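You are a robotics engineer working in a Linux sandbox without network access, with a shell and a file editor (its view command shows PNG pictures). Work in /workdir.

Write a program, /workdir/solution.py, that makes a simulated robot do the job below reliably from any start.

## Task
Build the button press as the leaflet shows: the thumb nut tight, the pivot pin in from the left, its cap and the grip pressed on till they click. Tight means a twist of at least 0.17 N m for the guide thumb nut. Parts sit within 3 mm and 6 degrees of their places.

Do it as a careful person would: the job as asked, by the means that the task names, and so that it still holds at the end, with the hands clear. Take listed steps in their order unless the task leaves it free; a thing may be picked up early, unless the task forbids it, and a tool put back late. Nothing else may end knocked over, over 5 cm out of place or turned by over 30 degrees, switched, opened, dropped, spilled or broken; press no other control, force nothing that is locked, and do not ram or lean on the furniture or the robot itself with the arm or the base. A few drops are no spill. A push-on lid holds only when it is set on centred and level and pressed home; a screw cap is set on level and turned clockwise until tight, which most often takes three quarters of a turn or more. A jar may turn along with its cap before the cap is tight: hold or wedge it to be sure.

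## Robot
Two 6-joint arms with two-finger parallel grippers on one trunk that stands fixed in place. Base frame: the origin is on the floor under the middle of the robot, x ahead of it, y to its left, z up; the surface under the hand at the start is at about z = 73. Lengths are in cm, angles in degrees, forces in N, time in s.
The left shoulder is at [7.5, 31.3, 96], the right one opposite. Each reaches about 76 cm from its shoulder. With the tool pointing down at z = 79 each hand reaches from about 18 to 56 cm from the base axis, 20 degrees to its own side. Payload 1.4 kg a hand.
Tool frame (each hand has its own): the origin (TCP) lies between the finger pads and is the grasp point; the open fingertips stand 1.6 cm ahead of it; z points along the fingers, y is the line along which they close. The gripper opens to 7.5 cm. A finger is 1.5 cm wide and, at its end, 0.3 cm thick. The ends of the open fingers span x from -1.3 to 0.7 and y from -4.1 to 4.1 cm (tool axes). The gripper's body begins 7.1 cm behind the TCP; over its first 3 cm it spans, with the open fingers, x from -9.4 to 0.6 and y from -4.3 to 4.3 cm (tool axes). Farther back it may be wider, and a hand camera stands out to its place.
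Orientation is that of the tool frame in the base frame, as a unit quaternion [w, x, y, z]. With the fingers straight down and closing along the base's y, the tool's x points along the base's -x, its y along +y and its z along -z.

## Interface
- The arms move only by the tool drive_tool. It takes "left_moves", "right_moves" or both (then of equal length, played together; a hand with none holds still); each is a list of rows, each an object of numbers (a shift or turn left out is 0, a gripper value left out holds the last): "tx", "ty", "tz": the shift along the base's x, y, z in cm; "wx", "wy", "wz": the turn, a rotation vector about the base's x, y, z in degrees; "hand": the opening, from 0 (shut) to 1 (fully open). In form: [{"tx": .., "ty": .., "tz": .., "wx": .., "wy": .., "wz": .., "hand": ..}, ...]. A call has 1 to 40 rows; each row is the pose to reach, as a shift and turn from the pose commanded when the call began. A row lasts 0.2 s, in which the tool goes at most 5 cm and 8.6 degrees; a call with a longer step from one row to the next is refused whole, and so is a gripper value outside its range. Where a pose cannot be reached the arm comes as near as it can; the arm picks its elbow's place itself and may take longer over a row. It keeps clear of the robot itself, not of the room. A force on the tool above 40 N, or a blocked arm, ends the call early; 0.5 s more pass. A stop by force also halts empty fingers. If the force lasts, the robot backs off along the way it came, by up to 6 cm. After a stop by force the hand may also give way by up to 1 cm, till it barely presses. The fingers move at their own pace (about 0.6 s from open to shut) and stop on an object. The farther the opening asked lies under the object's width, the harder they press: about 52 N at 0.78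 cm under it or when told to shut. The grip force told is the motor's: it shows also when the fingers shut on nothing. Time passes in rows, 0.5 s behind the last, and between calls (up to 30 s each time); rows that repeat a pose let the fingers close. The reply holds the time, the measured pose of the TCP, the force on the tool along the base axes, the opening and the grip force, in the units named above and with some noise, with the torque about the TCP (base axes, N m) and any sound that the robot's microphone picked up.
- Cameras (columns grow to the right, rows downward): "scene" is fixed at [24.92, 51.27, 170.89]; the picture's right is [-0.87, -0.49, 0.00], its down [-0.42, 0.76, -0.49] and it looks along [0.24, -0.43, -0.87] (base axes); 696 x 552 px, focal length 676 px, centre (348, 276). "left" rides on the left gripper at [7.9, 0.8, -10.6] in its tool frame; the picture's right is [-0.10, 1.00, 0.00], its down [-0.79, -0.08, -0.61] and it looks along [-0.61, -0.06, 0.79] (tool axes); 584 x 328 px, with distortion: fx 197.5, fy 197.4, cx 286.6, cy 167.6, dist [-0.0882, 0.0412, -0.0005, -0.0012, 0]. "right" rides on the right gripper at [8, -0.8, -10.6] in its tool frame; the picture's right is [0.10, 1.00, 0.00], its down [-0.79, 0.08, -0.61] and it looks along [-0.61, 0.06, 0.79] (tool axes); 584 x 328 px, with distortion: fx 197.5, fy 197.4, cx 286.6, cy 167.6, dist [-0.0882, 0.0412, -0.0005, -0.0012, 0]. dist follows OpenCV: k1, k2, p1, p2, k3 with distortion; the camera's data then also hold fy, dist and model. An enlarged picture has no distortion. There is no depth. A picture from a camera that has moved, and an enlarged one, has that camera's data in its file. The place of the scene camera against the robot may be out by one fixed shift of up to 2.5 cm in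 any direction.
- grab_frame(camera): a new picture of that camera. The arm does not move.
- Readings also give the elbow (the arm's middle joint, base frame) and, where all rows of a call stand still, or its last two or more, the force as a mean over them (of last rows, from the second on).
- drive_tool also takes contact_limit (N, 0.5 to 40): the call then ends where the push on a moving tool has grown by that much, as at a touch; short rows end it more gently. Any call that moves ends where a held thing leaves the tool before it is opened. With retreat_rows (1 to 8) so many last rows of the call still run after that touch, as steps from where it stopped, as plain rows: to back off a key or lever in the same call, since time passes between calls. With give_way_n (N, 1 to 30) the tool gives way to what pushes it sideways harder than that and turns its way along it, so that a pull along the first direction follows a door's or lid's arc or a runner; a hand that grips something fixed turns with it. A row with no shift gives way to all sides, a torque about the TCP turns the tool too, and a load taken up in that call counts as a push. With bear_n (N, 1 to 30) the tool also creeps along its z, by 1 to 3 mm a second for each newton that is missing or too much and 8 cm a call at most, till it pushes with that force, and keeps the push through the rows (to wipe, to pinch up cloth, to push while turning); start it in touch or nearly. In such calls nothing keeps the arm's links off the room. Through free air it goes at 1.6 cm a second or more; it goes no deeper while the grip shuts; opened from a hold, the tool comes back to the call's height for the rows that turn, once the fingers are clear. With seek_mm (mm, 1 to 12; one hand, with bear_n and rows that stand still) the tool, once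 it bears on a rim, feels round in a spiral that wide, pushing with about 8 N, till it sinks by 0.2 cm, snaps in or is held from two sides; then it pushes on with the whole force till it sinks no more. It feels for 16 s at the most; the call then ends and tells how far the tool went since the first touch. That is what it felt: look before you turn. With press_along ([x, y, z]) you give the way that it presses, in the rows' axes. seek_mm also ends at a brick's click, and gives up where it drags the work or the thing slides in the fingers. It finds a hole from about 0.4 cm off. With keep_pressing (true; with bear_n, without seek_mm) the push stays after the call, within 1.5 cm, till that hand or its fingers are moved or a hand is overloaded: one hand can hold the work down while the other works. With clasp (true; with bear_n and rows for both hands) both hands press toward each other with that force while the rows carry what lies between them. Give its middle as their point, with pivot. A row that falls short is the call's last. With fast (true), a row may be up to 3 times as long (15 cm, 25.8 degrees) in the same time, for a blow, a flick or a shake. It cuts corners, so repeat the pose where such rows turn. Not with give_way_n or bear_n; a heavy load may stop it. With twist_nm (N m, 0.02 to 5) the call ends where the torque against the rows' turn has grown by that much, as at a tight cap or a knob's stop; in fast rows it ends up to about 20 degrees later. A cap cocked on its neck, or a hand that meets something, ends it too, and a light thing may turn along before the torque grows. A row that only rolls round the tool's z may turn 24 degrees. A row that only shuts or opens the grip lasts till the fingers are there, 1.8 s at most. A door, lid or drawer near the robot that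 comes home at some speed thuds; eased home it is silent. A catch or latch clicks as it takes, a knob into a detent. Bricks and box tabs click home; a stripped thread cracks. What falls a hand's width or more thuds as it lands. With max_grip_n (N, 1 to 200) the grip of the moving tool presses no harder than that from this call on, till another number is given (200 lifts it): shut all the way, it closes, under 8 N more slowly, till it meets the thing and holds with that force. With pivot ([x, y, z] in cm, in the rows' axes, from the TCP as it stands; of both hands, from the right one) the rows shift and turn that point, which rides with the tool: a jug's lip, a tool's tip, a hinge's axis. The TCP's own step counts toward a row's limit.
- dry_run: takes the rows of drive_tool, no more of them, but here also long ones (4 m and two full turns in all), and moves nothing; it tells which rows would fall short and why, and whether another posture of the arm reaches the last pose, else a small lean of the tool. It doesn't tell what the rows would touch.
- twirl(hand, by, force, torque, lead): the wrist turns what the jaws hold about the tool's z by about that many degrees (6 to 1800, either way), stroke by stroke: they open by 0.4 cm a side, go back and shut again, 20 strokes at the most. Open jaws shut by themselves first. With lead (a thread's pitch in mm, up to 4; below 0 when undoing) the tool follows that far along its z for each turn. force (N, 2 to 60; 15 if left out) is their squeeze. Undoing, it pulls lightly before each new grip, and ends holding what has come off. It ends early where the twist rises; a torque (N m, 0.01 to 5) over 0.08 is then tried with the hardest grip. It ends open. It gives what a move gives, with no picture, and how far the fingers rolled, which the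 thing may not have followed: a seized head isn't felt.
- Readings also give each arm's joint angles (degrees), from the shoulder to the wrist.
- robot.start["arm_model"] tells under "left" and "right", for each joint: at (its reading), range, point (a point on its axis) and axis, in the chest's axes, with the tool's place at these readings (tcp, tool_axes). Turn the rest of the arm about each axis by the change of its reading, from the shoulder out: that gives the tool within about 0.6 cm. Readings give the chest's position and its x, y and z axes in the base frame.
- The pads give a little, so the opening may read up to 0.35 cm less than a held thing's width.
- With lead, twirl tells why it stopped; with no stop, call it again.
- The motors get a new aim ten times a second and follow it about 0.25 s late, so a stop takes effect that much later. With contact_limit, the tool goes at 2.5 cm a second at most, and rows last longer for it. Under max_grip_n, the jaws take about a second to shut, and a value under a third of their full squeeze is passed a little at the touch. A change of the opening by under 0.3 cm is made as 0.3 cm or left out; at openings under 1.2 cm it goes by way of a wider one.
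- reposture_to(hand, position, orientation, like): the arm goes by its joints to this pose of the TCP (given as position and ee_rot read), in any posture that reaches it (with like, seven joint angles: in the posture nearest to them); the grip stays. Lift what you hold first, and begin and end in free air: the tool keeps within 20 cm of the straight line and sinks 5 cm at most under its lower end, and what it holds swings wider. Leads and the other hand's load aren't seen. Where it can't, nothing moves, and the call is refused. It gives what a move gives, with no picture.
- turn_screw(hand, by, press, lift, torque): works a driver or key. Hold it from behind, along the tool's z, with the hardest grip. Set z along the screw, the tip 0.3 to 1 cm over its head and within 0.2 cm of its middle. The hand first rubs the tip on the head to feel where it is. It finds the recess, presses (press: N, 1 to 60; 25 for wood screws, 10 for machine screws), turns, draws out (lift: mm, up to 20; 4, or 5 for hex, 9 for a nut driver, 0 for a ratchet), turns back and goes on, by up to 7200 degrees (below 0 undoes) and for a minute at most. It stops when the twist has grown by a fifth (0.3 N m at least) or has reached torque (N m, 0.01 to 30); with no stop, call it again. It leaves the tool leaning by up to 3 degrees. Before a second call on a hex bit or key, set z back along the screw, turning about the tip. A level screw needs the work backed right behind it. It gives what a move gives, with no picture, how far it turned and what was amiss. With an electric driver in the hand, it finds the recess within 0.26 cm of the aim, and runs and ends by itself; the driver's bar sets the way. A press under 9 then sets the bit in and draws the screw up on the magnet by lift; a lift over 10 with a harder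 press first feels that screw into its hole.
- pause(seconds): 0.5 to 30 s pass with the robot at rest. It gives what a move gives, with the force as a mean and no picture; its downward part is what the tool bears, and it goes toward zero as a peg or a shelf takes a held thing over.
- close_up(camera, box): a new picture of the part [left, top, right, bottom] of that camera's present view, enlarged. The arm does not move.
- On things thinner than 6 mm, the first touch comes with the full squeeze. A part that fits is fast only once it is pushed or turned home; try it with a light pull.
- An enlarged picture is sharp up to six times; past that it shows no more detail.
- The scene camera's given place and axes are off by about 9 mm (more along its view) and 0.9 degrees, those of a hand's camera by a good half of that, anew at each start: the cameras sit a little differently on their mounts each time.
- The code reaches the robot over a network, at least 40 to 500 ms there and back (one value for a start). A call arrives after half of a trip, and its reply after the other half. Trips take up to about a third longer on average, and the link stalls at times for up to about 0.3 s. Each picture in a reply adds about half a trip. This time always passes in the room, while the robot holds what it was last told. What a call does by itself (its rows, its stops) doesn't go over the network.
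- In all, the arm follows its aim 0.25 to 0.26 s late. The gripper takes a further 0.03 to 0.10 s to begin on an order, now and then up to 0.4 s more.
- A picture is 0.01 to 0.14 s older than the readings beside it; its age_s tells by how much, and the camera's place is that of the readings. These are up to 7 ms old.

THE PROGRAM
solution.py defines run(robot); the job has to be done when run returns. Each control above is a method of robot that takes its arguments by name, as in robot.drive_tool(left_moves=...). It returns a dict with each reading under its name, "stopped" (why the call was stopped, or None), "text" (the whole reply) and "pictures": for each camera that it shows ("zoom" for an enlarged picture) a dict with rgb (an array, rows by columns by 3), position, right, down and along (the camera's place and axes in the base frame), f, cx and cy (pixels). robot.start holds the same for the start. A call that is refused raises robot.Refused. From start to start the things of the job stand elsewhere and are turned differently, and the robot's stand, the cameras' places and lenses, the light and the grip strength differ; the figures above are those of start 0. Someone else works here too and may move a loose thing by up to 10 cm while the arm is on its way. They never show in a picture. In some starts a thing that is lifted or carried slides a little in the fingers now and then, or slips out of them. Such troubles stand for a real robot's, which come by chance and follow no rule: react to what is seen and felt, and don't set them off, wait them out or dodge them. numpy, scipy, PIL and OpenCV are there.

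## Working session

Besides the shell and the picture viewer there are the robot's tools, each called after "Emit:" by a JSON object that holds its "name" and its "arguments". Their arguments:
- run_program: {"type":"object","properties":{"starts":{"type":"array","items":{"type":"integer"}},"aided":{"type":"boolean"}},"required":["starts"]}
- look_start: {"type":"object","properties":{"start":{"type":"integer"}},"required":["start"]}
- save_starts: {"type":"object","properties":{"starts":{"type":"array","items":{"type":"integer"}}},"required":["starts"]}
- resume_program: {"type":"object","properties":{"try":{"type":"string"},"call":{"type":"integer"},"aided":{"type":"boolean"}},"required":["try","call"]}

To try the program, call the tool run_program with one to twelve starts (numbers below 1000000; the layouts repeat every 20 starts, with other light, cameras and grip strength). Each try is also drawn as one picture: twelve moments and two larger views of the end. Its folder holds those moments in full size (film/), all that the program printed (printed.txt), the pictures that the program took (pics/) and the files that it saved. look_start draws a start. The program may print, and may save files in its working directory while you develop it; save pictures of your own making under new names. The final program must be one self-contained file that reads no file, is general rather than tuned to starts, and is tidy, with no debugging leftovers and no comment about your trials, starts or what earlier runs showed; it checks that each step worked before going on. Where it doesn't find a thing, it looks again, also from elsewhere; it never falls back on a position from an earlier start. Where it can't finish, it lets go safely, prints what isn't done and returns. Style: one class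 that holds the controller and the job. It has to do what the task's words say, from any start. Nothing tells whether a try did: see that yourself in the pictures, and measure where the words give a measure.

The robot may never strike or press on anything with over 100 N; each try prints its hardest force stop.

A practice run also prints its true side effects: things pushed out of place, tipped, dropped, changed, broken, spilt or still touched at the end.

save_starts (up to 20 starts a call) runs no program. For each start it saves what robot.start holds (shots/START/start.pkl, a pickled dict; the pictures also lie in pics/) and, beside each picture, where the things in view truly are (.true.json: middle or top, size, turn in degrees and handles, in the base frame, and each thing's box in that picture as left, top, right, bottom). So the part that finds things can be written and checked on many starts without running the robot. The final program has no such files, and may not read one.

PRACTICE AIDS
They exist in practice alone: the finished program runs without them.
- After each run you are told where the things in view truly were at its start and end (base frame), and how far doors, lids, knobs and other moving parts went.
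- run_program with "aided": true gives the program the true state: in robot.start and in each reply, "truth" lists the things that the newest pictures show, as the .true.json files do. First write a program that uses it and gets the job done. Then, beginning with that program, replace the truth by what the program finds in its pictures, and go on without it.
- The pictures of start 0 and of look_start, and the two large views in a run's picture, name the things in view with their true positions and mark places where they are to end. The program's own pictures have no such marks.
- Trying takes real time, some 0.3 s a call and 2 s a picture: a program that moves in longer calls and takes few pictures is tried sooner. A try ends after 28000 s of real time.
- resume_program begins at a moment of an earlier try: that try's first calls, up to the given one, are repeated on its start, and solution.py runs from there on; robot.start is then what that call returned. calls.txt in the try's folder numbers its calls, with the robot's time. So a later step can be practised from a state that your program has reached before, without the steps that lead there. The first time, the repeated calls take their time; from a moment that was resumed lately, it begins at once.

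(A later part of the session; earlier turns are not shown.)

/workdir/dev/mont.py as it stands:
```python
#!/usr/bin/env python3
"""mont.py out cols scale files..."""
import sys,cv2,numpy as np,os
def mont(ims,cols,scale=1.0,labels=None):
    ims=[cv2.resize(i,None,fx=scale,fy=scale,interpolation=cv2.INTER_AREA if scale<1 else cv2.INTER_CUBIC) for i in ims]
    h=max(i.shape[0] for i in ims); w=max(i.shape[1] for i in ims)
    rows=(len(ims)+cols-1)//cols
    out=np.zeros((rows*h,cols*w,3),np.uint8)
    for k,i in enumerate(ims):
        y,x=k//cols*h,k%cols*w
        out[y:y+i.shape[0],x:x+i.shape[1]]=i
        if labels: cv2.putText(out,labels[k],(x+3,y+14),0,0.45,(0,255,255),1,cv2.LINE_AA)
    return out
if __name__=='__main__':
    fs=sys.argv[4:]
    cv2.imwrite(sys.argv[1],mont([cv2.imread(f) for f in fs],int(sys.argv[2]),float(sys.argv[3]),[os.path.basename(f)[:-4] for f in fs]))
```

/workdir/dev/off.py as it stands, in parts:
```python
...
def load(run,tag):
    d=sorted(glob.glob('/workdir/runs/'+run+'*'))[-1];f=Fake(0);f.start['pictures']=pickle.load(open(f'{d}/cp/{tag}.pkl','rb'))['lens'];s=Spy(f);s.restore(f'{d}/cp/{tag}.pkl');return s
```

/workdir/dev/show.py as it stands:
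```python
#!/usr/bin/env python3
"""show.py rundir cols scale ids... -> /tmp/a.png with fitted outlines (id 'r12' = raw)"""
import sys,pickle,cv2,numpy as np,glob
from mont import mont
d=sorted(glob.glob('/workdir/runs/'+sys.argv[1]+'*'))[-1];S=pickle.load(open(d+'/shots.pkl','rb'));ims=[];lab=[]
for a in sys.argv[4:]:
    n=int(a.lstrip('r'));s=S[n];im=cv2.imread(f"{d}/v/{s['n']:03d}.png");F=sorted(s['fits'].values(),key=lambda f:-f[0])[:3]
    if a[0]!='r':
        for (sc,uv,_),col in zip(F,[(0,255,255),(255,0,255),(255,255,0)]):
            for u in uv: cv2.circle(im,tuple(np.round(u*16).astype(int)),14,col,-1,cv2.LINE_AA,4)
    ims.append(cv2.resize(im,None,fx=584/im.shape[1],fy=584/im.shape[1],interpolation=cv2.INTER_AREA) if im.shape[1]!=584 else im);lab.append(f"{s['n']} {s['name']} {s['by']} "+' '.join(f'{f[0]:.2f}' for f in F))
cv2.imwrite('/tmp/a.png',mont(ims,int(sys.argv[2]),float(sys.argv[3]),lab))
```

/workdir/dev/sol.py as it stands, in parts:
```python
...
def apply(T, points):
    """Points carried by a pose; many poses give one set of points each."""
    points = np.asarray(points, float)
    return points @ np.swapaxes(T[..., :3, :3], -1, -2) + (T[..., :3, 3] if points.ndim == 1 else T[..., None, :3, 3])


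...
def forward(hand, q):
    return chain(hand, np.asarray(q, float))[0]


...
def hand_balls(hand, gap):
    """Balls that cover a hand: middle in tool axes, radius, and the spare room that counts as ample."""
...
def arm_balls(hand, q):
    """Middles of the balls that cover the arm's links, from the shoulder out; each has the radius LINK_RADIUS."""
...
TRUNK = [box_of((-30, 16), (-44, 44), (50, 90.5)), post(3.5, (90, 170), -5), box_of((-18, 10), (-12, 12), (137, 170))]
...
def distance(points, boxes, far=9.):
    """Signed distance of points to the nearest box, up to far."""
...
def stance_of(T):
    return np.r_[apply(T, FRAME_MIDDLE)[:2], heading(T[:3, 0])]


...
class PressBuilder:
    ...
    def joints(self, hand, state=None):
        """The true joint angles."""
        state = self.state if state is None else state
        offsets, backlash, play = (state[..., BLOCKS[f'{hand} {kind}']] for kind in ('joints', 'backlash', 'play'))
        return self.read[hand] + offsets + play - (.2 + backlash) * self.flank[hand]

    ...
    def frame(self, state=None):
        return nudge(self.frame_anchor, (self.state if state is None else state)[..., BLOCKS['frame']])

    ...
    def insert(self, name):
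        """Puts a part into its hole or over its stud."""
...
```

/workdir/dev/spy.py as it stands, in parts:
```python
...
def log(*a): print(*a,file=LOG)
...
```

```bash
cd /workdir; cat src/a_space.py; sed -n 272,283p src/d_core.py; awk '/STEP grip/,/END/' runs/046_start94/log.txt | grep "press " | cut -c1-250; cat dev/off.py
```

```text
"""Builds the button press of the leaflet with two arms. Lengths in cm, angles in degrees, forces in N."""
from collections import namedtuple
from contextlib import suppress
from itertools import product

import cv2
import numpy as np
from scipy.ndimage import grey_opening, minimum_filter1d
from scipy.spatial import ConvexHull
from scipy.spatial.transform import Rotation

# ---------------------------------------------------------------- poses

X, Y, Z = np.eye(3)


def unit(v):
    v = np.asarray(v, float)
    return v / np.maximum(np.linalg.norm(v, axis=-1, keepdims=True), 1e-12)


def turn(axis, degrees):
    """Rotation matrices about the axis of that number."""
    a = np.radians(np.asarray(degrees, float))
    i, j = (axis + 1) % 3, (axis + 2) % 3
    R = np.zeros(a.shape + (3, 3))
    R[..., axis, axis] = 1
    R[..., i, i] = R[..., j, j] = np.cos(a)
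    R[..., j, i] = np.sin(a)
    R[..., i, j] = -np.sin(a)
    return R


def pose(R=np.eye(3), p=(0, 0, 0)):
    R, p = np.asarray(R, float), np.asarray(p, float)
    T = np.zeros(np.broadcast_shapes(R.shape[:-2], p.shape[:-1]) + (4, 4))
    T[..., :3, :3], T[..., :3, 3], T[..., 3, 3] = R, p, 1
    return T


def shift(*p):
    return pose(p=p[0] if len(p) == 1 else p)


def inverse(T):
    R = np.swapaxes(T[..., :3, :3], -1, -2)
    return pose(R, -(R @ T[..., :3, 3:])[..., 0])


def apply(T, points):
    """Points carried by a pose; many poses give one set of points each."""
    points = np.asarray(points, float)
    return points @ np.swapaxes(T[..., :3, :3], -1, -2) + (T[..., :3, 3] if points.ndim == 1 else T[..., None, :3, 3])


def rotvec(R):
    return Rotation.from_matrix(R).as_rotvec(degrees=True)


def rotation(v):
    return Rotation.from_rotvec(v, degrees=True).as_matrix()


def nudge(T, d):
    """The pose moved by a shift and a turn in its own axes."""
    return T @ pose(rotation(d[..., 3:]), d[..., :3])


def between(A, B):
    """The nudge that takes A to B."""
    D = inverse(A) @ B
    return np.concatenate([D[..., :3, 3], rotvec(D[..., :3, :3])], -1)


def blend(A, B, count):
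    """Poses on the straight way from A to B, without A."""
    return nudge(A, np.arange(1, count + 1)[:, None] / count * between(A, B))


def along(z, at=(0, 0, 0)):
    """A pose whose z axis is the given one."""
    z = unit(z)
    x = unit(np.cross(Y if abs(z[1]) < .9 else -Z, z))
    return pose(np.array([x, np.cross(z, x), z]).T, at)


def heading(v):
    return np.degrees(np.arctan2(v[..., 1], v[..., 0]))


def angle(a, b):
    return np.degrees(np.arccos(np.clip((unit(a) * unit(b)).sum(-1), -1, 1)))


def nearest(points, others):
    """Each point's distance to the nearest of the others."""
    return np.linalg.norm(points[:, None] - np.array(others), axis=2).min(1)


def wrap(degrees):
    return (degrees + 180) % 360 - 180


# ---------------------------------------------------------------- the arms

SIDE = {'left': 1, 'right': -1}
OTHER = {'left': 'right', 'right': 'left'}
LOWEST = np.array([-147., -87, 3, -87, -87, -117])
HIGHEST = np.array([147., 117, 174, 87, 87, 117])
STIFFNESS = np.array([80., 80, 80, 10, 10, 10])
UPPER_ARM, FOREARM, FOREARM_OFFSET, ELBOW_BEND, WRIST_LINK = 26.4, 25.224, 6., 13.761, 7.4
WRIST_TO_TOOL = np.array([4.4, 0, 16.63])
FINGERS_DOWN = np.diag([-1., 1, -1])
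FULL_GAP = 7.5
SWEEP = np.array([1, 1, 1, .6, .5, .3])  # how far each joint swings the hand


def arm_base(hand):
    return np.array([6, 30 * SIDE[hand], 96.])


def chain(hand, q):
    """Tool pose, shoulder, elbow, end of the forearm and wrist for joint angles."""
    a = np.radians(q)
    out = np.stack([np.cos(a[..., 0]), np.sin(a[..., 0]), 0 * a[..., 0]], -1)

    def link(pitch):
        return np.sin(pitch)[..., None] * out + np.cos(pitch)[..., None] * Z

    pitch = a[..., 1:4].sum(-1)
    shoulder = arm_base(hand) + 2 * out
    elbow = shoulder + UPPER_ARM * link(a[..., 1])
    cuff = elbow + FOREARM * link(a[..., 1] + a[..., 2] - np.radians(ELBOW_BEND))
    wrist = cuff + WRIST_LINK * link(pitch)
    R = turn(2, q[..., 0]) @ turn(1, np.degrees(pitch) - 180) @ turn(0, q[..., 4]) @ turn(2, q[..., 5]) @ FINGERS_DOWN
    return pose(R, wrist + R @ WRIST_TO_TOOL), shoulder, elbow, cuff, wrist


def forward(hand, q):
    return chain(hand, np.asarray(q, float))[0]


def joints_for(hand, T):
    """Joint angles for tool poses, and the degrees left to the nearest limit (below 0: out of reach)."""
    R = T[..., :3, :3]
    wrist = T[..., :3, 3] - R @ WRIST_TO_TOOL - arm_base(hand)
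    swing = heading(wrist)
    M = turn(2, -swing) @ R @ FINGERS_DOWN
    pitch = np.arctan2(M[..., 0, 2], M[..., 2, 2])
    out = np.hypot(wrist[..., 0], wrist[..., 1]) - 2 + WRIST_LINK * np.sin(pitch)
    up = wrist[..., 2] + WRIST_LINK * np.cos(pitch)
    cos = (out ** 2 + up ** 2 - UPPER_ARM ** 2 - FOREARM ** 2) / (2 * UPPER_ARM * FOREARM)
    bend = np.arccos(np.clip(cos, -1, 1))
    lift = np.degrees(np.arctan2(out, up) - np.arctan2(FOREARM * np.sin(bend), UPPER_ARM + FOREARM * np.cos(bend)))
    elbow = np.degrees(bend) + ELBOW_BEND
    q = np.stack([swing, lift, elbow, np.degrees(pitch) + 180 - lift - elbow,
                  -np.degrees(np.arcsin(np.clip(M[..., 1, 2], -1, 1))),
                  np.degrees(np.arctan2(M[..., 1, 0], M[..., 1, 1]))], -1)
    spare = np.minimum(q - LOWEST, HIGHEST - q).min(-1)
    return q, np.minimum(spare, np.where(cos > 1, -10 - 100 * (cos - 1), (np.degrees(bend) - 18) / 2))


def jacobian(hand, q, point):
    """Motion of a point of the tool (cm, then degrees) for one degree of each joint."""
    T, shoulder, elbow, cuff, wrist = chain(hand, q)
    R = turn(2, q[0])
    axes = np.array([Z, R[:, 1], R[:, 1], R[:, 1], R @ turn(1, q[1:4].sum() - 180)[:, 0], -T[:3, 2]])
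    arms = apply(T, point) - np.array([arm_base(hand), shoulder, elbow, cuff, wrist, wrist])
    return np.r_[np.radians(np.cross(axes, arms)).T, axes.T]


def give(hand, q, point, force, torque=(0, 0, 0)):
    """Degrees by which the joints' aims must lead so that a point of the tool pushes with that force."""
    J = jacobian(hand, q, point)
    return np.degrees((np.degrees(J[:3]).T @ force / 100 + J[3:].T @ torque) / STIFFNESS)


def tool_axes(yaw, tilt, roll=0):
    """Fingers down, tilted forward toward the heading yaw, and rolled about themselves."""
    return turn(2, yaw) @ turn(1, -np.asarray(tilt, float)) @ turn(2, roll) @ FINGERS_DOWN


FINGER = np.array([  # z, lowest x, thickness
    (1.6, -.6, .35), (1.1, -1.05, .42), (.5, -1.6, .52), (-.4, -2.45, .68), (-1.4, -3.4, .85),
    (-2.6, -4.65, 1.45), (-3.9, -6, 2.1), (-5.2, -7.35, 2.7), (-6.5, -8.7, 3.3)])
FINGER_EDGE = .65


def hand_balls(hand, gap):
    """Balls that cover a hand: middle in tool axes, radius, and the spare room that counts as ample."""
    rows = [(x, side * (gap / 2 + y), z, .05 + .06 * (1.6 - z), .1 + .15 * (1.6 - z))
            for z, low, thick in FINGER for x in np.linspace(low, FINGER_EDGE, 2 + int(-low / 1.6))
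            for y in (0, thick) for side in (-1, 1)]
    rows += [(x, y, z, .5, 1.2) for x in np.linspace(-9.4, .6, 5) for y in np.linspace(-4.3, 4.3, 5) for z in (-7.1, -10.1)]
    rows += [(-4.4, 0, z, 4, 1.5) for z in (-12, -15, -18)]
    rows += [(x, .09 * x * SIDE[hand], -12.4, 1, 1) for x in np.linspace(0, 7, 6)]
    return np.array(rows + [(8.7, .8 * SIDE[hand], -11.7, 2.1, 1)])


def arm_balls(hand, q):
    """Middles of the balls that cover the arm's links, from the shoulder out; each has the radius LINK_RADIUS."""
    _, shoulder, elbow, cuff, wrist = chain(hand, q)
    crook = elbow - FOREARM_OFFSET * (turn(2, q[..., 0]) @ turn(1, q[..., 1:3].sum(-1)))[..., 0]
    outward = (turn(2, q[..., 0]) @ turn(1, q[..., 1:4].sum(-1) - 180))[..., 0]
    return np.stack([shoulder + (elbow - shoulder) * f for f in np.linspace(0, 1, 6)]
                    + [crook + (cuff - crook) * f for f in np.linspace(0, 1, 6)] + [wrist, wrist + 4.5 * outward], -2)


LINK_RADIUS = 4.8

# ---------------------------------------------------------------- obstacles

Box = namedtuple('Box', 'pose half round')


def box_of(x, y, z, rounding=0.):
    low, high = np.array([x, y, z], float).T
    return Box(shift((low + high) / 2), (high - low) / 2, rounding)


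def post(radius, z, x=0., y=0.):
    return box_of((x - radius, x + radius), (y - radius, y + radius), z, radius)


def bar(a, b, radius):
    return Box(along(b - a, (a + b) / 2), np.array([radius, radius, np.linalg.norm(b - a) / 2 + radius]), radius)


TRUNK = [box_of((-30, 16), (-44, 44), (50, 90.5)), post(3.5, (90, 170), -5), box_of((-18, 10), (-12, 12), (137, 170))]


def boxes_at(T, boxes):
    return [b._replace(pose=T @ b.pose) for b in boxes]


def distance(points, boxes, far=9.):
    """Signed distance of points to the nearest box, up to far."""
    flat = points.reshape(-1, 3).astype(np.float32)
    best = np.full(len(flat), far, np.float32)
    columns = np.ascontiguousarray(flat.T)
    for b in boxes:
        middle, reach = b.pose[:3, 3], np.abs(b.pose[:3, :3]) @ b.half + far
        near = np.flatnonzero((np.abs(columns - np.float32(middle)[:, None]) < reach[:, None]).all(0))
        if len(near):
            local = np.float32(b.pose[:3, :3].T) @ (columns[:, near] - np.float32(middle)[:, None])
            x, y, z = np.abs(local) - np.float32(b.half - [b.round, b.round, 0])[:, None]
            side = np.hypot(np.maximum(x, 0), np.maximum(y, 0)) + np.minimum(np.maximum(x, y), 0) - np.float32(b.round)
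            d = np.hypot(np.maximum(side, 0), np.maximum(z, 0)) + np.minimum(np.maximum(side, z), 0)
            best[near] = np.minimum(best[near], d)
    return best.reshape(points.shape[:-1])


        return match.score > .6 and self.learn(lambda state: inverse(self.mount(hand, state)), inverse(view['camera']) @ match.pose,
                                                match.information, np.diag([.03, .02, .03, .15, .15, .15]) ** 2)

    # ------------------------------------------------------------ free room

    def arm_boxes(self, hand, q=None):
        q = self.joints(hand) if q is None else q
        side, wide = SIDE[hand], self.gap[hand] / 2
        boxes = [box_of((-2.5, .7), (-wide - .8, wide + .8), (-1.4, 1.6)), box_of((-6, .7), (-wide - 2, wide + 2), (-4, -1.4)),
                 box_of((-9.4, .7), (-max(4.3, wide + 3.3), max(4.3, wide + 3.3)), (-10.1, -4)), post(3.4, (-21, -10), -4.4),
                 box_of((7.3, 10.1), (.8 * side - 1.4, .8 * side + 1.4), (-13.1, -10.3)), box_of((-1, 8), (-1, 1), (-13, -11.8))]
        knots = arm_balls(hand, q)[[0, 5, 6, 11, 12, 13]]
   press False l at [ -0.33 -14.69  24.03] q [-85.  45.  70.  58.  57. -85.] maxlead [7.5 0.3 0.1 0.8 8.  0.1] r at [11.33 -5.24  5.07] q [  3.  25. 123.  20.   9. -10.] maxlead [0.  4.9 2.8 1.3 4.2 1.1]
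   press False l at [ -0.33 -14.67  24.04] q [-85.  45.  70.  58.  57. -85.] maxlead [ 9.2  0.2  0.4  0.7 10.   0.1] r at [11.24 -5.23  5.04] q [  4.  25. 123.  20.   9. -11.] maxlead [0.3 6.5 3.8 1.4 5.5 0.8]
   press True l at [ -0.62 -14.37  24.12] q [-84.  45.  71.  58.  59. -85.] maxlead [10.   0.5  0.3  0.7 10.3  0.1] r at [10.59 -5.35  5.03] q [  4.  25. 123.  20.  10. -11.] maxlead [0.1 7.  4.6 1.5 7.5 1.9]
[#1127 t=1654 real=2153 cpu=232] press ['left', 'right'] None
"""offline builder from saved starts (true layout)"""
import sys,pickle,json,time,glob
__name0=__name__
G={'__name__':'offline'}
exec(open('/workdir/dev/sol.py').read()+'\n'+open('/workdir/dev/spy.py').read(),G)
globals().update({k:v for k,v in G.items() if not k.startswith('__')})
from lay import truth
class Fake:
    Refused=Exception
    def __init__(s,n): s.start=pickle.load(open(f'/workdir/shots/{n}/start.pkl','rb'))
def make(n):
    s=Spy(Fake(n));s.robot.truth={k:dict(v,centre=v.get('centre',v.get('middle'))) for k,v in truth(n).items()}
    s.frame_anchor=s.true_frame();s.true_parts()
    if 'block' not in s.loose: a,b=s.loose['pin'][:3,3],s.loose['die'][:3,3];s.loose['block']=pose(turn(2,heading(b-a)),[*a[:2],73])
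    for h in SIDE: s.read[h]=np.array([50.*SIDE[h],-55,135,45,0,0])
    return s
def at(x,y,yaw): return pose(turn(2,yaw),[x,y,73])@shift(-FRAME_MIDDLE)
def load(run,tag):
    d=sorted(glob.glob('/workdir/runs/'+run+'*'))[-1];f=Fake(0);f.start['pictures']=pickle.load(open(f'{d}/cp/{tag}.pkl','rb'))['lens'];s=Spy(f);s.restore(f'{d}/cp/{tag}.pkl');return s
```

```bash
cd /workdir/dev; export OMP_NUM_THREADS=1 OPENBLAS_NUM_THREADS=1; grep -h "would meet" ../runs/04[0-9]_*/log.txt ../runs/03[5-9]_*/log.txt | wc -l; grep -l "would meet" ../runs/*/log.txt; cat > /tmp/q1.py <<'E'
import sys;sys.path.insert(0,'/workdir/dev')
from off import *
s=load('046_start94','fail_travel_1091')
print(s.joints('left').round(),s.joints('right').round(),stance_of(s.frame()), s.args[1].round())
def rep(ql,qr):
    A,B=arm_balls('left',np.array(ql,float)),arm_balls('right',np.array(qr,float))
    hl=hand_balls('left',4);hr=hand_balls('right',0)
    PA=np.r_[np.c_[A,np.full(14,4.8)],np.c_[apply(forward('left',ql),hl[:,:3]),hl[:,3]]];PB=np.r_[np.c_[B,np.full(14,4.8)],np.c_[apply(forward('right',qr),hr[:,:3]),hr[:,3]]]
    D=np.linalg.norm(PA[:,None,:3]-PB[None,:,:3],axis=2)-PA[:,None,3]-PB[None,:,3]
    i,j=np.unravel_index(D.argmin(),D.shape);print('min',D.min().round(1),i,j,PA[i].round(1),PB[j].round(1), len(PA))
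    print(' trunk',(distance(PA[3:,:3],TRUNK,20)-PA[3:,3]).min().round(1),PA[3+(distance(PA[3:,:3],TRUNK,20)-PA[3:,3]).argmin()].round(1))
rep(s.joints('left'),s.joints('right'))
rep([-85,45,70,58,57,-85],[3,25,123,20,9,-10])
print('ok ones');rep([-80,37,88,54,59,-91],[14,31,114,22,7,-20])
import re,glob
for f in sorted(glob.glob('/workdir/runs/04[3-6]*/log.txt')):
    L=[l for l in open(f) if l.startswith('   press') and 'r at' in l]
    if L:
        q=[np.array(x.split(),float) for x in re.findall(r'q \[([^]]*)\]',L[-1])];print(f[14:26],q);rep(*q)
E
python /tmp/q1.py
```

```text
42
../runs/038_start5/log.txt
../runs/040_start0/log.txt
../runs/040_start12/log.txt
../runs/042_start40/log.txt
../runs/042_start42/log.txt
../runs/042_start48/log.txt
../runs/042_start52/log.txt
../runs/042_start55/log.txt
../runs/044_start1/log.txt
../runs/044_start4/log.txt
../runs/046_start94/log.txt
[-91.  46.  58.  80.  56. -73.] [  3.  30. 115.  35.  -0. -68.] [ 45.58 -13.75 -80.46] [-86.  46.  67.  64.  57. -82.]
min 2.9 13 2 [  5.5 -20.1 107.1   4.8] [ 13.3 -29.7 105.1   4.8] 218
 trunk 2.5 [  5.7  -1.7 118.1   4.8]
min -0.1 13 1 [ 10.4 -20.6 103.    4.8] [ 10.2 -29.8 100.8   4.8] 218
 trunk 1.3 [ 14.9 -13.1  92.3   0.5]
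ok ones
min 4.0 13 2 [ 14.  -15.3 100.6   4.8] [ 13.2 -28.2 105.1   4.8] 218
 trunk 1.7 [18.  -5.8 91.3  0.5]
045_start66/ [array([ -81.,   37.,   88.,   44.,   60., -103.]), array([  7.,  25., 125.,  17.,   8., -21.])]
min 3.6 13 2 [ 13.4 -16.6 101.5   4.8] [ 12.4 -29.2 105.6   4.8] 218
 trunk 2.1 [ 16.1 -16.4  93.1   0.5]
045_start71/ [array([ -79.,   39.,   86.,   44.,   61., -103.]), array([  9.,  33., 110.,  29.,  13.,   9.])]
min 2.8 13 2 [ 15.2 -17.1 101.    4.8] [ 13.7 -28.8 104.9   4.8] 218
 trunk 2.0 [17.3 -8.1 92.6  0.5]
045_start77/ [array([ -80.,   34.,   93.,   42.,   59., -104.]), array([ 12.,  24., 125.,  17.,  -2., -54.])]
min 4.2 73 217 [ 25.3 -13.4  93.3   0.3] [ 28.8 -15.   87.9   2.1] 218
 trunk 2.0 [ 16.5 -14.7  93.    0.5]
046_start81/ [array([ -82.,   30.,  102.,   33.,   61., -106.]), array([ 19.,  25., 122.,  23., -11., -48.])]
min 4.4 73 217 [ 23.8 -12.4  93.    0.3] [ 26.8 -14.3  87.2   2.1] 218
 trunk 1.1 [17.5 -4.8 90.8  0.5]
046_start82/ [array([-79.,  37.,  88.,  55.,  59., -90.]), array([ 14.,  31., 114.,  22.,   8., -20.])]
min 4.4 13 2 [ 14.8 -15.1 100.5   4.8] [ 13.2 -28.2 105.1   4.8] 218
 trunk 1.9 [16.  -5.8 92.9  0.5]
046_start84/ [array([ -79.,   33.,   96.,   37.,   60., -105.]), array([ 11.,  28., 119.,  18.,   5., -24.])]
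min 5.2 13 2 [ 14.7 -14.5 101.3   4.8] [ 12.8 -28.7 105.3   4.8] 218
 trunk 1.8 [16.8 -5.9 92.6  0.5]
046_start86/ [array([ -81.,   39.,   87.,   41.,   61., -105.]), array([ 12.,  25., 123.,  18.,  -3., -10.])]
min 2.6 13 1 [ 13.5 -17.4 100.8   4.8] [ 10.1 -29.1 100.8   4.8] 218
 trunk 1.3 [ 16.2 -13.   92.3   0.5]
046_start88/ [array([ -82.,   33.,   96.,   53.,   60., -100.]), array([ 18.,  24., 126.,  16.,  -3., -59.])]
min 3.9 57 217 [25.1 -9.4 92.7  0.2] [ 27.6 -11.9  87.6   2.1] 218
 trunk 0.6 [17.1 -8.7 90.6  0.5]
046_start89/ [array([-22.,  50.,  89., -48., -67.,  49.]), array([ -1.,  35., 105.,  -1.,  71., -86.])]
min 4.8 14 21 [48.7 -7.1 97.2  0. ] [ 49.4 -11.9  96.3   0. ] 218
 trunk 11.2 [ 19.1  24.7 106.2   4.8]
046_start93/ [array([-85.,  37.,  87.,  54.,  60., -92.]), array([ 11.,  22., 128.,  17.,   6., -22.])]
min 3.5 13 1 [ 10.  -16.1 101.1   4.8] [  9.9 -29.2 100.9   4.8] 218
 trunk 0.8 [15.1 -7.  91.8  0.5]
046_start94/ [array([-84.,  45.,  71.,  58.,  59., -85.]), array([  4.,  25., 123.,  20.,  10., -11.])]
min 0.0 13 1 [ 11.3 -20.3 102.4   4.8] [ 10.2 -29.7 100.8   4.8] 218
 trunk 1.1 [ 15.9 -12.5  92.1   0.5]
046_start99/ [array([-80.,  36.,  90.,  46.,  61., -98.]), array([ 18.,  28., 117.,  20.,  -3., -11.])]
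min 3.4 13 2 [ 14.  -15.6 101.1   4.8] [ 12.6 -27.8 105.3   4.8] 218
 trunk 1.9 [16.1 -6.8 92.9  0.5]
```

```bash
cd /workdir; cat src/b_vision.py; cat dev/views.py; head -60 runs/046_start93/log.txt | cut -c1-150
```

```text
# ---------------------------------------------------------------- shapes, as the cameras see them
# A shape holds points on its edges (with their direction), on rims (with the normals to both sides), cones and
# points along tubes (these three show only as outlines) and convex solids (which hide what lies behind them).

FACES = 14
NOTHING = dict(edges=np.zeros((0, 6)), rims=np.zeros((0, 4, 3)), cones=np.zeros((0, 9)), tubes=np.zeros((0, 7)),
               solids=np.zeros((0, FACES + 2, 4)))


def join(*shapes):
    return {k: np.concatenate([NOTHING[k]] + [s[k] for s in shapes if k in s]) for k in NOTHING}


def moved(T, shape):
    edges, rims, cones, tubes, solids = join(shape).values()
    R = T[:3, :3].T
    normals = solids[..., :3] @ R
    return dict(edges=np.c_[apply(T, edges[:, :3]), edges[:, 3:] @ R], rims=rims @ R + np.outer([1, 0, 0, 0], T[:3, 3]),
                cones=np.c_[apply(T, cones[:, :3]), cones[:, 3:6] @ R, cones[:, 6:]],
                tubes=np.c_[apply(T, tubes[:, :3]), tubes[:, 3:6] @ R, tubes[:, 6:]],
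                solids=np.concatenate([normals, solids[..., 3:] + (normals @ T[:3, 3])[..., None]], -1))


def wire(points, step=.25):
    points, edges = np.array(points, float), []
        n = max(1, round(np.linalg.norm(b - a) / step))
        edges.append(np.c_[a + (np.arange(n)[:, None] + .5) / n * (b - a), np.tile(unit(b - a), (n, 1))])
    return dict(edges=np.vstack(edges))


def ring(radius, at, axis=Z, step=.12):
    a = np.linspace(0, 2 * np.pi, max(16, round(2 * np.pi * radius / step)), endpoint=False)
    edges = np.c_[radius * np.cos(a), radius * np.sin(a), 0 * a, -np.sin(a), np.cos(a), 0 * a]
    return moved(along(axis, at), dict(edges=edges))


def solid(planes):
    planes = np.array(planes, float)
    planes /= np.linalg.norm(planes[:, :3], axis=1)[:, None]
    return dict(solids=planes[np.arange(FACES + 2) % len(planes)][None])


def hull(points):
    return solid(np.unique(ConvexHull(points).equations.round(4), axis=0) * [1, 1, 1, -1])


def block(x, y, z):
    return solid([(-1, 0, 0, -x[0]), (1, 0, 0, x[1]), (0, -1, 0, -y[0]), (0, 1, 0, y[1]), (0, 0, -1, -z[0]), (0, 0, 1, z[1])])


def loop(x, y, z):
    return [(x[0], y[0], z), (x[1], y[0], z), (x[1], y[1], z), (x[0], y[1], z), (x[0], y[0], z)]


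def brick(x, y, z, step=.25):
    low, high = loop(x, y, z[0]), loop(x, y, z[1])
    return join(block(x, y, z), wire(low, step), wire(high, step), *[wire(pair, step) for pair in zip(low[:4], high)])


def rod(a, b, radius):
    a, b = np.array(a, float), np.array(b, float)
    return dict(cones=np.r_[a, unit(b - a), radius, radius, np.linalg.norm(b - a)][None])


def lathe(profile, at=(0, 0, 0), axis=Z, smooth=False):
    """A turned shape from (radius, height) pairs; a smooth one has an edge only at its foot, and rims elsewhere."""
    shapes = [ring(r, (0, 0, z)) for r, z in profile]
    runs = np.diff([*profile, (0, profile[-1][1])], axis=0)
    for i in range(1, len(profile)) if smooth else ():
        points, tangents = np.split(shapes[i]['edges'], 2, 1)
        normals = [rise * np.cross(tangents, Z) - run * Z for run, rise in runs[i - 1:i + 1]]
        shapes[i] = dict(rims=np.stack([points, tangents, *normals], 1))
    inset = np.cos(np.pi / FACES)
    for (r0, z0), (r1, z1) in zip(profile, profile[1:]):
        if z1 > z0:
            slope = (r1 - r0) / (z1 - z0)
            sides = [(np.cos(a), np.sin(a), -slope * inset, (r0 - slope * z0) * inset)
                     for a in np.arange(FACES) * 2 * np.pi / FACES]
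            shapes += [dict(cones=np.array([[0, 0, z0, 0, 0, 1, r0, r1, z1 - z0]])),
                       solid(sides + [(0, 0, -1, -z0), (0, 0, 1, z1)])]
    return moved(along(axis, at), join(*shapes))


def coil(radius, thickness, turns, heights):
    """Wire wound about the z axis, with its middle at these heights after so many turns."""
    t = np.arange(0, turns[-1], .025)
    points = np.c_[radius * turn(2, 360 * t)[..., 0][:, :2], np.interp(t, turns, heights)]
    tubes = np.c_[points, unit(np.gradient(points, axis=0)), 0 * t + thickness / 2]
    return join(dict(tubes=tubes, solids=lathe([(radius - .02, heights[0]), (radius - .02, heights[-1] - .06)])['solids']))


def variants(shape):
    """The ways in which a shape may show: a coil's wire may begin anywhere around its axis."""
    return [moved(pose(turn(2, a)), shape) for a in range(0, 360, 60)] if len(shape['tubes']) else [shape]


def shadow_of(boxes):
    """Boxes as a shape that only hides."""
    return join(*[moved(b.pose, block(*np.c_[-b.half, b.half])) for b in boxes])


def hidden(points, eye, solids, grow=-.015):
    """Which points have a solid between them and the eye."""
    if not len(solids) or not len(points):
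        return np.zeros(len(points), bool)
    normals, points = np.float32(solids[..., :3].reshape(-1, 3).T), np.float32(points)
    room = np.float32(solids[..., 3].ravel() + grow) - points @ normals
    rate = (np.float32(eye) - points) @ normals
    t = (room / np.where(np.abs(rate) < 1e-9, np.float32(1e-9), rate)).reshape(len(points), len(solids), -1)
    entering = rate.reshape(t.shape) <= -1e-9
    return (np.where(entering, t, 0).max(2) < np.where(entering, 1, t).min(2)).any(1)


def contour(shape, eye):
    """Edge points of a shape, with its outlines as the eye sees them."""
    rims = shape['rims']
    rims = rims[(rims[:, 2:] * (eye - rims[:, :1])).sum(2).prod(1) < 0]
    middle, tangent, radius = np.split(shape['tubes'], [3, 6], 1)
    across = radius * unit(np.cross(tangent, eye - middle))
    edges = [shape['edges'], rims[:, :2].reshape(-1, 6), np.c_[middle + across, tangent], np.c_[middle - across, tangent]]
    for cone in shape['cones']:
        foot, axis, (r0, r1, height) = cone[:3], cone[3:6], cone[6:]
        rise = (eye - foot) @ axis
        side = eye - foot - axis * rise
        cos = (r0 + (r1 - r0) / height * rise) / max(np.linalg.norm(side), 1e-9)
        if abs(cos) < 1:
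            f = np.linspace(0, 1, 2 * max(1, round(height / (.1 if height < 3 else .25))) + 1)[1::2, None]
            side = unit(side)
            across = np.sqrt(1 - cos ** 2) * np.cross(axis, side)
            for out in (side * cos + across, side * cos - across):
                line = axis * height + out * (r1 - r0)
                edges.append(np.c_[foot + out * r0 + f * line, np.tile(unit(line), (len(f), 1))])
    return np.vstack(edges)


# ---------------------------------------------------------------- matching shapes to pictures
# A view is a dict: the picture, its gradients, the lens, the camera's pose and the cover that may hide things.

Match = namedtuple('Match', 'pose score count information')


def make_view(picture, camera):
    rgb = np.asarray(picture['rgb'])
    image = cv2.GaussianBlur(np.log(rgb.astype(np.float32) + 25), (0, 0), 1.)
    gx, gy = cv2.Sobel(image, -1, 1, 0, scale=1 / 8), cv2.Sobel(image, -1, 0, 1, scale=1 / 8)
    total = np.ones((1, 3), np.float32)
    tensor = cv2.merge([cv2.transform(product, total) for product in (gx * gx, gx * gy, gy * gy)])
    grain = np.sqrt(np.percentile(tensor[::3, ::3, 0] + tensor[::3, ::3, 2], 40))
    return dict(rgb=rgb, tensor=tensor, grain=max(.002, 1.5 * float(grain)), camera=camera, cover=NOTHING, maps={},
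                f=picture['f'], centre=np.array([picture['cx'], picture['cy']]) - .5, size=np.array(rgb.shape[1::-1]))


def project(view, points):
    seen = apply(inverse(view['camera']), points)
    return view['centre'] + view['f'] * seen[..., :2] / np.maximum(seen[..., 2:], .5)


def on_level(view, pixels, z):
    """Where the rays through pixels meet the height z."""
    pixels = np.asarray(pixels, float)
    rays = np.concatenate([(pixels - view['centre']) / view['f'], np.ones(pixels.shape[:-1] + (1,))], -1)
    rays, eye = rays @ view['camera'][:3, :3].T, view['camera'][:3, 3]
    return eye + rays * (z - eye[2]) / np.minimum(rays[..., 2:], -1e-3)


def in_view(view, points, border=3):
    uv = project(view, points)
    ahead = (points - view['camera'][:3, 3]) @ view['camera'][:3, 2] > 2
    return ahead & ((uv > border) & (uv < view['size'] - 1 - border)).all(-1)


def outline(shape, T, view, border=3):
    """The edge points of a shape at T that the view shows."""
    eye = apply(inverse(T), view['camera'][:3, 3])
    edges = contour(shape, eye)
    edges = edges[in_view(view, apply(T, edges[:, :3]), border)]
    edges = edges[np.abs((unit(eye - edges[:, :3]) * edges[:, 3:]).sum(1)) < .97]
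    edges = edges[~hidden(edges[:, :3], eye, shape['solids'])]
    return edges[~hidden(apply(T, edges[:, :3]), view['camera'][:3, 3], view['cover']['solids'], .03)]


def pixels_of(view, T, edges):
    """Pixels of edge points and the normals there."""
    uv = project(view, apply(T, edges[:, :3]))
    tangent = unit(project(view, apply(T, edges[:, :3] + .01 * edges[:, 3:])) - uv)
    return uv, np.c_[-tangent[:, 1], tangent[:, 0]]


def contrast(tensor, nx, ny):
    across = tensor[..., 0] * nx * nx + 2 * tensor[..., 1] * nx * ny + tensor[..., 2] * ny * ny
    return np.sqrt(np.maximum(3 * across - 2 * (tensor[..., 0] + tensor[..., 2]), 0))


def strength(view, value):
    value = np.maximum(value - .7 * view['grain'], 0)
    return value / (value + 2.5 * view['grain'])


def crossings(view, uv, normals, reach):
    """Offsets and strengths of the picture's edges along each normal."""
    steps = np.arange(-reach - 1, reach + 2.)
    grid = np.float32(uv[:, None] + normals[:, None] * steps[:, None])
    tangent = np.float32(normals[:, None, ::-1] * [1, -1])
    tensor = sum(cv2.remap(view['tensor'], grid + k * tangent, None, cv2.INTER_LINEAR) for k in (-2, 0, 2)) / 3
    value = contrast(tensor, normals[:, :1], normals[:, 1:])
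    before, here, after = value[:, :-2], value[:, 1:-1], value[:, 2:]
    peak = (here >= before) & (here > after)
    fine = .5 * (before - after) / np.minimum(before - 2 * here + after, -1e-9)
    return steps[1:-1] + np.where(peak, fine, 0), np.where(peak, strength(view, here), 0)


def fit(shape, T, view, trust, widths=(4, 2, 1)):
    """Draws a shape's edges onto those of the view; trust is the information of the pose T, in its own axes."""
    prior = T
    for width in widths:
        edges = outline(shape, T, view)
        if not len(edges):
            return Match(T, 0., 0, np.zeros((6, 6)))
        points, (uv, normals) = edges[:, :3], pixels_of(view, T, edges)
        offsets, strengths = crossings(view, uv, normals, int(2.5 * width + 2))
        for _ in range(4):
            M = inverse(view['camera']) @ T
            seen = apply(M, points)
            errors = offsets - ((project(view, apply(T, points)) - uv) * normals).sum(1)[:, None]
            likeness = strengths * np.exp(-.5 * (errors / width) ** 2)
            best = np.arange(len(points)), likeness.argmax(1)
            J = (np.c_[normals, -(normals * seen[:, :2]).sum(1) / seen[:, 2]] * view['f'] / seen[:, 2:]) @ M[:3, :3]
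            J = np.c_[J, np.radians(np.cross(points, J))]
            weight = .3 * likeness[best] / width ** 2
            information = J.T @ (J * weight[:, None])
            T = nudge(T, np.linalg.solve(information + trust, J.T @ (weight * errors[best]) - trust @ between(prior, T)))
    return Match(T, float(likeness[best].mean()), len(points), information)


def trust_of(*spread):
    return np.diag(1 / np.array(spread, float) ** 2)


def edge_maps(view, cell):
    """Edge strength in eight directions, pooled over cells of that many pixels."""
    if cell not in view['maps']:
        maps = [strength(view, contrast(view['tensor'], np.float32(np.cos(a)), np.float32(np.sin(a))))
                for a in np.arange(8) * np.pi / 8]
        view['maps'][cell] = [cv2.dilate(m, np.ones((cell + 1, cell + 1), np.uint8))[::cell, ::cell] for m in maps]
    return view['maps'][cell]


def sweep(shape, T, view, reach, cell):
    """Scores of the shape's outline when it is slid over the picture by up to reach pixels."""
    edges = outline(shape, T, view, -(reach // 2))
    edges, n = edges[::len(edges) // 200 + 1], reach // cell
    total = np.zeros((2 * n + 1, 2 * n + 1), np.float32)
    if len(edges) < 10:
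        return total
    uv, normals = pixels_of(view, T, edges)
    maps = edge_maps(view, cell)
    rows, columns = maps[0].shape
    for (x, y), k in zip(np.round(uv / cell).astype(int), np.round(heading(normals) / 22.5).astype(int) % 8):
        x0, x1, y0, y1 = max(x - n, 0), min(x + n + 1, columns), max(y - n, 0), min(y + n + 1, rows)
        if x1 > x0 and y1 > y0:
            total[y0 - y + n:y1 - y + n, x0 - x + n:x1 - x + n] += maps[k][y0:y1, x0:x1]
    return total / len(edges)


def search(shape, poses, view, reach, trust, middle, level=False, cell=2, tries=4):
    """The best fit from several poses, each slid by up to reach cm across the view (with level: over the table)."""
    seeds, shapes = [], variants(shape)
    for T, shape in product(poses, shapes):
        centre = apply(T, middle)
        depth = max(apply(inverse(view['camera']), centre)[2], 3.)
        scores = sweep(shape, T, view, int(min(reach * view['f'] / depth, 300)) + cell, cell)
        peaks = np.argwhere((scores == cv2.dilate(scores, np.ones((5, 5)))) & (scores > .75 * scores.max()))
        for y, x in peaks[np.argsort(-scores[tuple(peaks.T)])[:tries]]:
            slide = (np.array([x, y]) - len(scores) // 2) * cell
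            step = (on_level(view, project(view, centre) + slide, centre[2]) - centre if level
                    else view['camera'][:3, :2] @ slide * depth / view['f'])
            seeds.append((scores[y, x], shape, shift(step) @ T))
    seeds.sort(key=lambda seed: -seed[0])
    fits = [fit(shape, T, view, trust, (1.5 * cell, 2, 1)) for _, shape, T in seeds[:tries + len(shapes) - 1]]
    return max(fits, key=lambda match: match.score, default=Match(poses[0], 0., 0, np.zeros((6, 6))))


def tints(rgb, white):
    """Which pixels are green, yellow, red, black or grey, if white is the table's colour."""
    r, g, b = np.moveaxis((np.float32(rgb) + 4) / (white + 4), -1, 0)
    masks = dict(green=(g > 1.22 * r) & (g > 1.04 * b), yellow=(r > 1.25 * b) & (g > 1.12 * b) & (r > .95 * g),
                 red=(r > 1.3 * g) & (g < 1.15 * b))
    plain = ~(masks['green'] | masks['yellow'] | masks['red'])
    return dict(masks, black=~masks['green'] & (r + g + b < 2.1) & (r - b < .15), grey=plain)


def tint_share(view, points, tint):
    """The share of the points at which the view shows that tint."""
    points = points[in_view(view, points)]
    points = points[~hidden(points, view['camera'][:3, 3], view['cover']['solids'])]
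    columns, rows = project(view, points).round().astype(int).T
    return tints(view['rgb'][rows, columns], view['white'])[tint].sum() / max(len(points), 1)


def clutter(view, pixels):
    """Strength of the edges that run in more than one direction within that many pixels."""
    xx, xy, yy = np.moveaxis(view['tensor'], -1, 0)
    weight = strength(view, np.sqrt(xx + yy) / 1.5) ** 2 / (xx + yy + 1e-12)
    xx, xy, yy = (cv2.GaussianBlur(product * weight, (0, 0), pixels) for product in (xx, xy, yy))
    return (xx + yy) / 2 - np.hypot((xx - yy) / 2, xy)



def crowding(view, points, level):
    """The share of sharp edges on the table that a view shows around some points, where nothing known lies."""
    cm = view['f'] / np.linalg.norm(points.mean(0) - view['camera'][:3, 3])
    inside = cv2.fillConvexPoly(np.ones(view['size'][::-1], np.uint8), cv2.convexHull(np.int32(project(view, points))), 0)
    around = np.argwhere(np.abs(cv2.distanceTransform(inside, cv2.DIST_L2, 3) / cm - 1.7) < 1.2)
    around = around[::len(around) // 1500 + 1]
    around = around[~hidden(on_level(view, around[:, ::-1], level + .1), view['camera'][:3, 3], view['cover']['solids'], .5)]
    return (np.sqrt(view['tensor'][tuple(around.T)][:, ::2].sum(1)) > max(5 * view['grain'], .03)).sum() / (len(around) + 50)


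def shared_edges(view, shape, T, other, place):
    """The share of a shape's outline at T that runs along the outline of another shape."""
    uv, normals = pixels_of(view, T, outline(shape, T, view))
    others, across = pixels_of(view, place, outline(other, place, dict(view, cover=NOTHING)))
    cm = view['f'] / np.linalg.norm(T[:3, 3] - view['camera'][:3, 3])
    near = np.linalg.norm(uv[:, None] - others, axis=2) < .25 * cm
    return (near & (np.abs(normals @ across.T) > .95)).any(1).sum() / max(len(uv), 1)
from off import *
def shot(run,n,cache={}):
    d=sorted(glob.glob('/workdir/runs/'+run+'*'))[-1]
    if d not in cache: cache[d]=pickle.load(open(d+'/shots.pkl','rb'))
    s=cache[d][n];rgb=cv2.imread(f'{d}/v/{n:03d}.png')[...,::-1].copy()
    v=make_view(dict(rgb=rgb,f=s['f'],cx=s['centre'][0]+.5,cy=s['centre'][1]+.5),s['camera']);v['name']=s['name'];return v,s
def draw(v,shape,T,text=''):
    im=np.ascontiguousarray(v['rgb'][...,::-1]);im=np.uint8(255*(im/255.)**.75)
    for u in project(v,apply(T,outline(shape,T,v)[:,:3])): cv2.circle(im,tuple(np.round(u*16).astype(int)),12,(0,255,255),-1,cv2.LINE_AA,4)
    cv2.putText(im,text,(4,20),0,.6,(0,0,255),2);return im
   v1 scene frame ok 0.67 [-0.2  -1.31  0.02  0.    0.01  0.1 ]
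[#4 t=11 real=16 cpu=4] find_frame [] None
   v4 left frame FAILED 0.31 [0. 0. 0. 0. 0. 0.]
   v5 left frame FAILED 0.30 [0. 0. 0. 0. 0. 0.]
   v6 left frame FAILED 0.31 [0. 0. 0. 0. 0. 0.]
   v7 left frame FAILED 0.31 [0. 0. 0. 0. 0. 0.]
   v8 left frame FAILED 0.33 [0. 0. 0. 0. 0. 0.]
   v9 left frame FAILED 0.29 [0. 0. 0. 0. 0. 0.]
   v10 left frame FAILED 0.30 [0. 0. 0. 0. 0. 0.]
   v11 left frame FAILED 0.30 [0. 0. 0. 0. 0. 0.]
   v12 left frame FAILED 0.31 [0. 0. 0. 0. 0. 0.]
   v13 left frame FAILED 0.30 [0. 0. 0. 0. 0. 0.]
   v14 left frame FAILED 0.30 [0. 0. 0. 0. 0. 0.]
[#28 t=42 real=52 cpu=13] recover [Trouble('the left camera does not see the frame')] None
   v15 scene frame ok 0.60 [-0.01 -0.01 -0.    0.    0.    0.03]
[#29 t=42 real=55 cpu=14] recover [Trouble('the left camera does not see the frame')] None
   v16 scene frame ok 0.60 [ 0.01 -0.01 -0.    0.    0.    0.02]
   v18 left frame FAILED 0.36 [0. 0. 0. 0. 0. 0.]
   v19 left frame FAILED 0.32 [0. 0. 0. 0. 0. 0.]
   v20 left frame FAILED 0.23 [0. 0. 0. 0. 0. 0.]
   v21 left frame FAILED 0.23 [0. 0. 0. 0. 0. 0.]
   v22 left frame FAILED 0.22 [0. 0. 0. 0. 0. 0.]
   v23 left frame FAILED 0.24 [0. 0. 0. 0. 0. 0.]
   v24 left frame FAILED 0.23 [0. 0. 0. 0. 0. 0.]
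   v25 left frame FAILED 0.22 [0. 0. 0. 0. 0. 0.]
   v26 left frame FAILED 0.27 [0. 0. 0. 0. 0. 0.]
   v27 left frame FAILED 0.28 [0. 0. 0. 0. 0. 0.]
   v28 left frame FAILED 0.22 [0. 0. 0. 0. 0. 0.]
[#53 t=67 real=101 cpu=22] recover [Trouble('the left camera does not see the frame')] None
   v29 scene frame ok 0.62 [ 0.02  0.02  0.   -0.    0.    0.02]
   v31 left frame FAILED 0.32 [0. 0. 0. 0. 0. 0.]
   v32 left frame ok 0.44 [ 0.62 -4.4  -0.   -0.01  0.   -1.05]
   v33 left frame ok 0.61 [ 0.16 -0.32 -0.03  0.01 -0.01  0.04]
   v34 left frame ok 0.61 [-0.02 -0.01 -0.01  0.   -0.    0.01]
   v35 left frame ok 0.62 [ 0.05 -0.07  0.   -0.   -0.    0.02]
   v36 left frame ok 0.61 [ 0.   -0.02 -0.    0.   -0.    0.01]
   v38 right frame ok 0.65 [-0.54  0.83 -0.01 -0.   -0.    0.49]
   v39 right frame ok 0.61 [ 0.15 -0.21 -0.19  0.01  0.03 -0.14]
   v40 right frame ok 0.60 [-0.1   0.2   0.03 -0.04 -0.02  0.32]
   v41 right frame ok 0.66 [-0.02 -0.03  0.08 -0.04 -0.   -0.06]
   v42 right frame ok 0.60 [-0.   -0.03  0.06 -0.05 -0.04 -0.05]
   v44 scene frame ok 0.68 [-0.  0. -0. -0.  0.  0.]
[#129 t=225 real=546 cpu=122] inspect_loose ['cap'] None
[#131 t=227 real=548 cpu=123] inspect_loose ['nut'] None
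[#144 t=246 real=574 cpu=134] inspect_loose ['guide'] None
[#212 t=297 real=651 cpu=156] inspect_loose ['spring'] None
[#214 t=301 real=653 cpu=156] inspect_loose ['bush'] None
[#214 t=301 real=653 cpu=156] survey 124 pics; sought ['die', 'guide', 'nut', 'bush', 'spring', 'ram', 'lever', 'pin', 'cap', 'grip', 'block'] errors 
[#215 t=301 real=655 cpu=156] CHECKPOINT ready call 215
   v169 scene frame ok 0.68 [ 0. -0. -0. -0.  0. -0.]
   v171 block loose 0.82 [-0.02  0.02 -0.  ]
   v172 die loose 0.81 [-0.   -0.01 -0.01]
   v173 pin loose 0.66 [-0.01 -0.    0.  ]
   v174 lever loose 0.83 [-0.   -0.    0.01]
   v175 grip loose 0.71 [ 0.02 -0.02 -0.03]
   v176 nut loose 0.76 [0.01 0.18 0.01]
   v177 cap loose 0.76 [-0.07  0.02 -0.01]
[#226 t=311 real=669 cpu=159] survey 9 pics; sought [] errors {'bush': 1.8, 'spring': 1.5} frame [ 66.27 -30.64 -80.74] ([66.9, -31.0], -81.0, 0)
[#226 t=311 real=670 cpu=160] plan lever right 0 w 1.6 skew 0 cost 0.1 (array([ 50.69, -47.89]), array([0., 0., 1.]))
   v178 lever loose 0.71 [0.14 0.15 0.06]
```

```bash
cd /workdir/dev; python show.py 046_start93 4 .8 r4 r5 r6 r7 r18 r19 r20 r21 31 32 33 38
```

```text
(no output)
```

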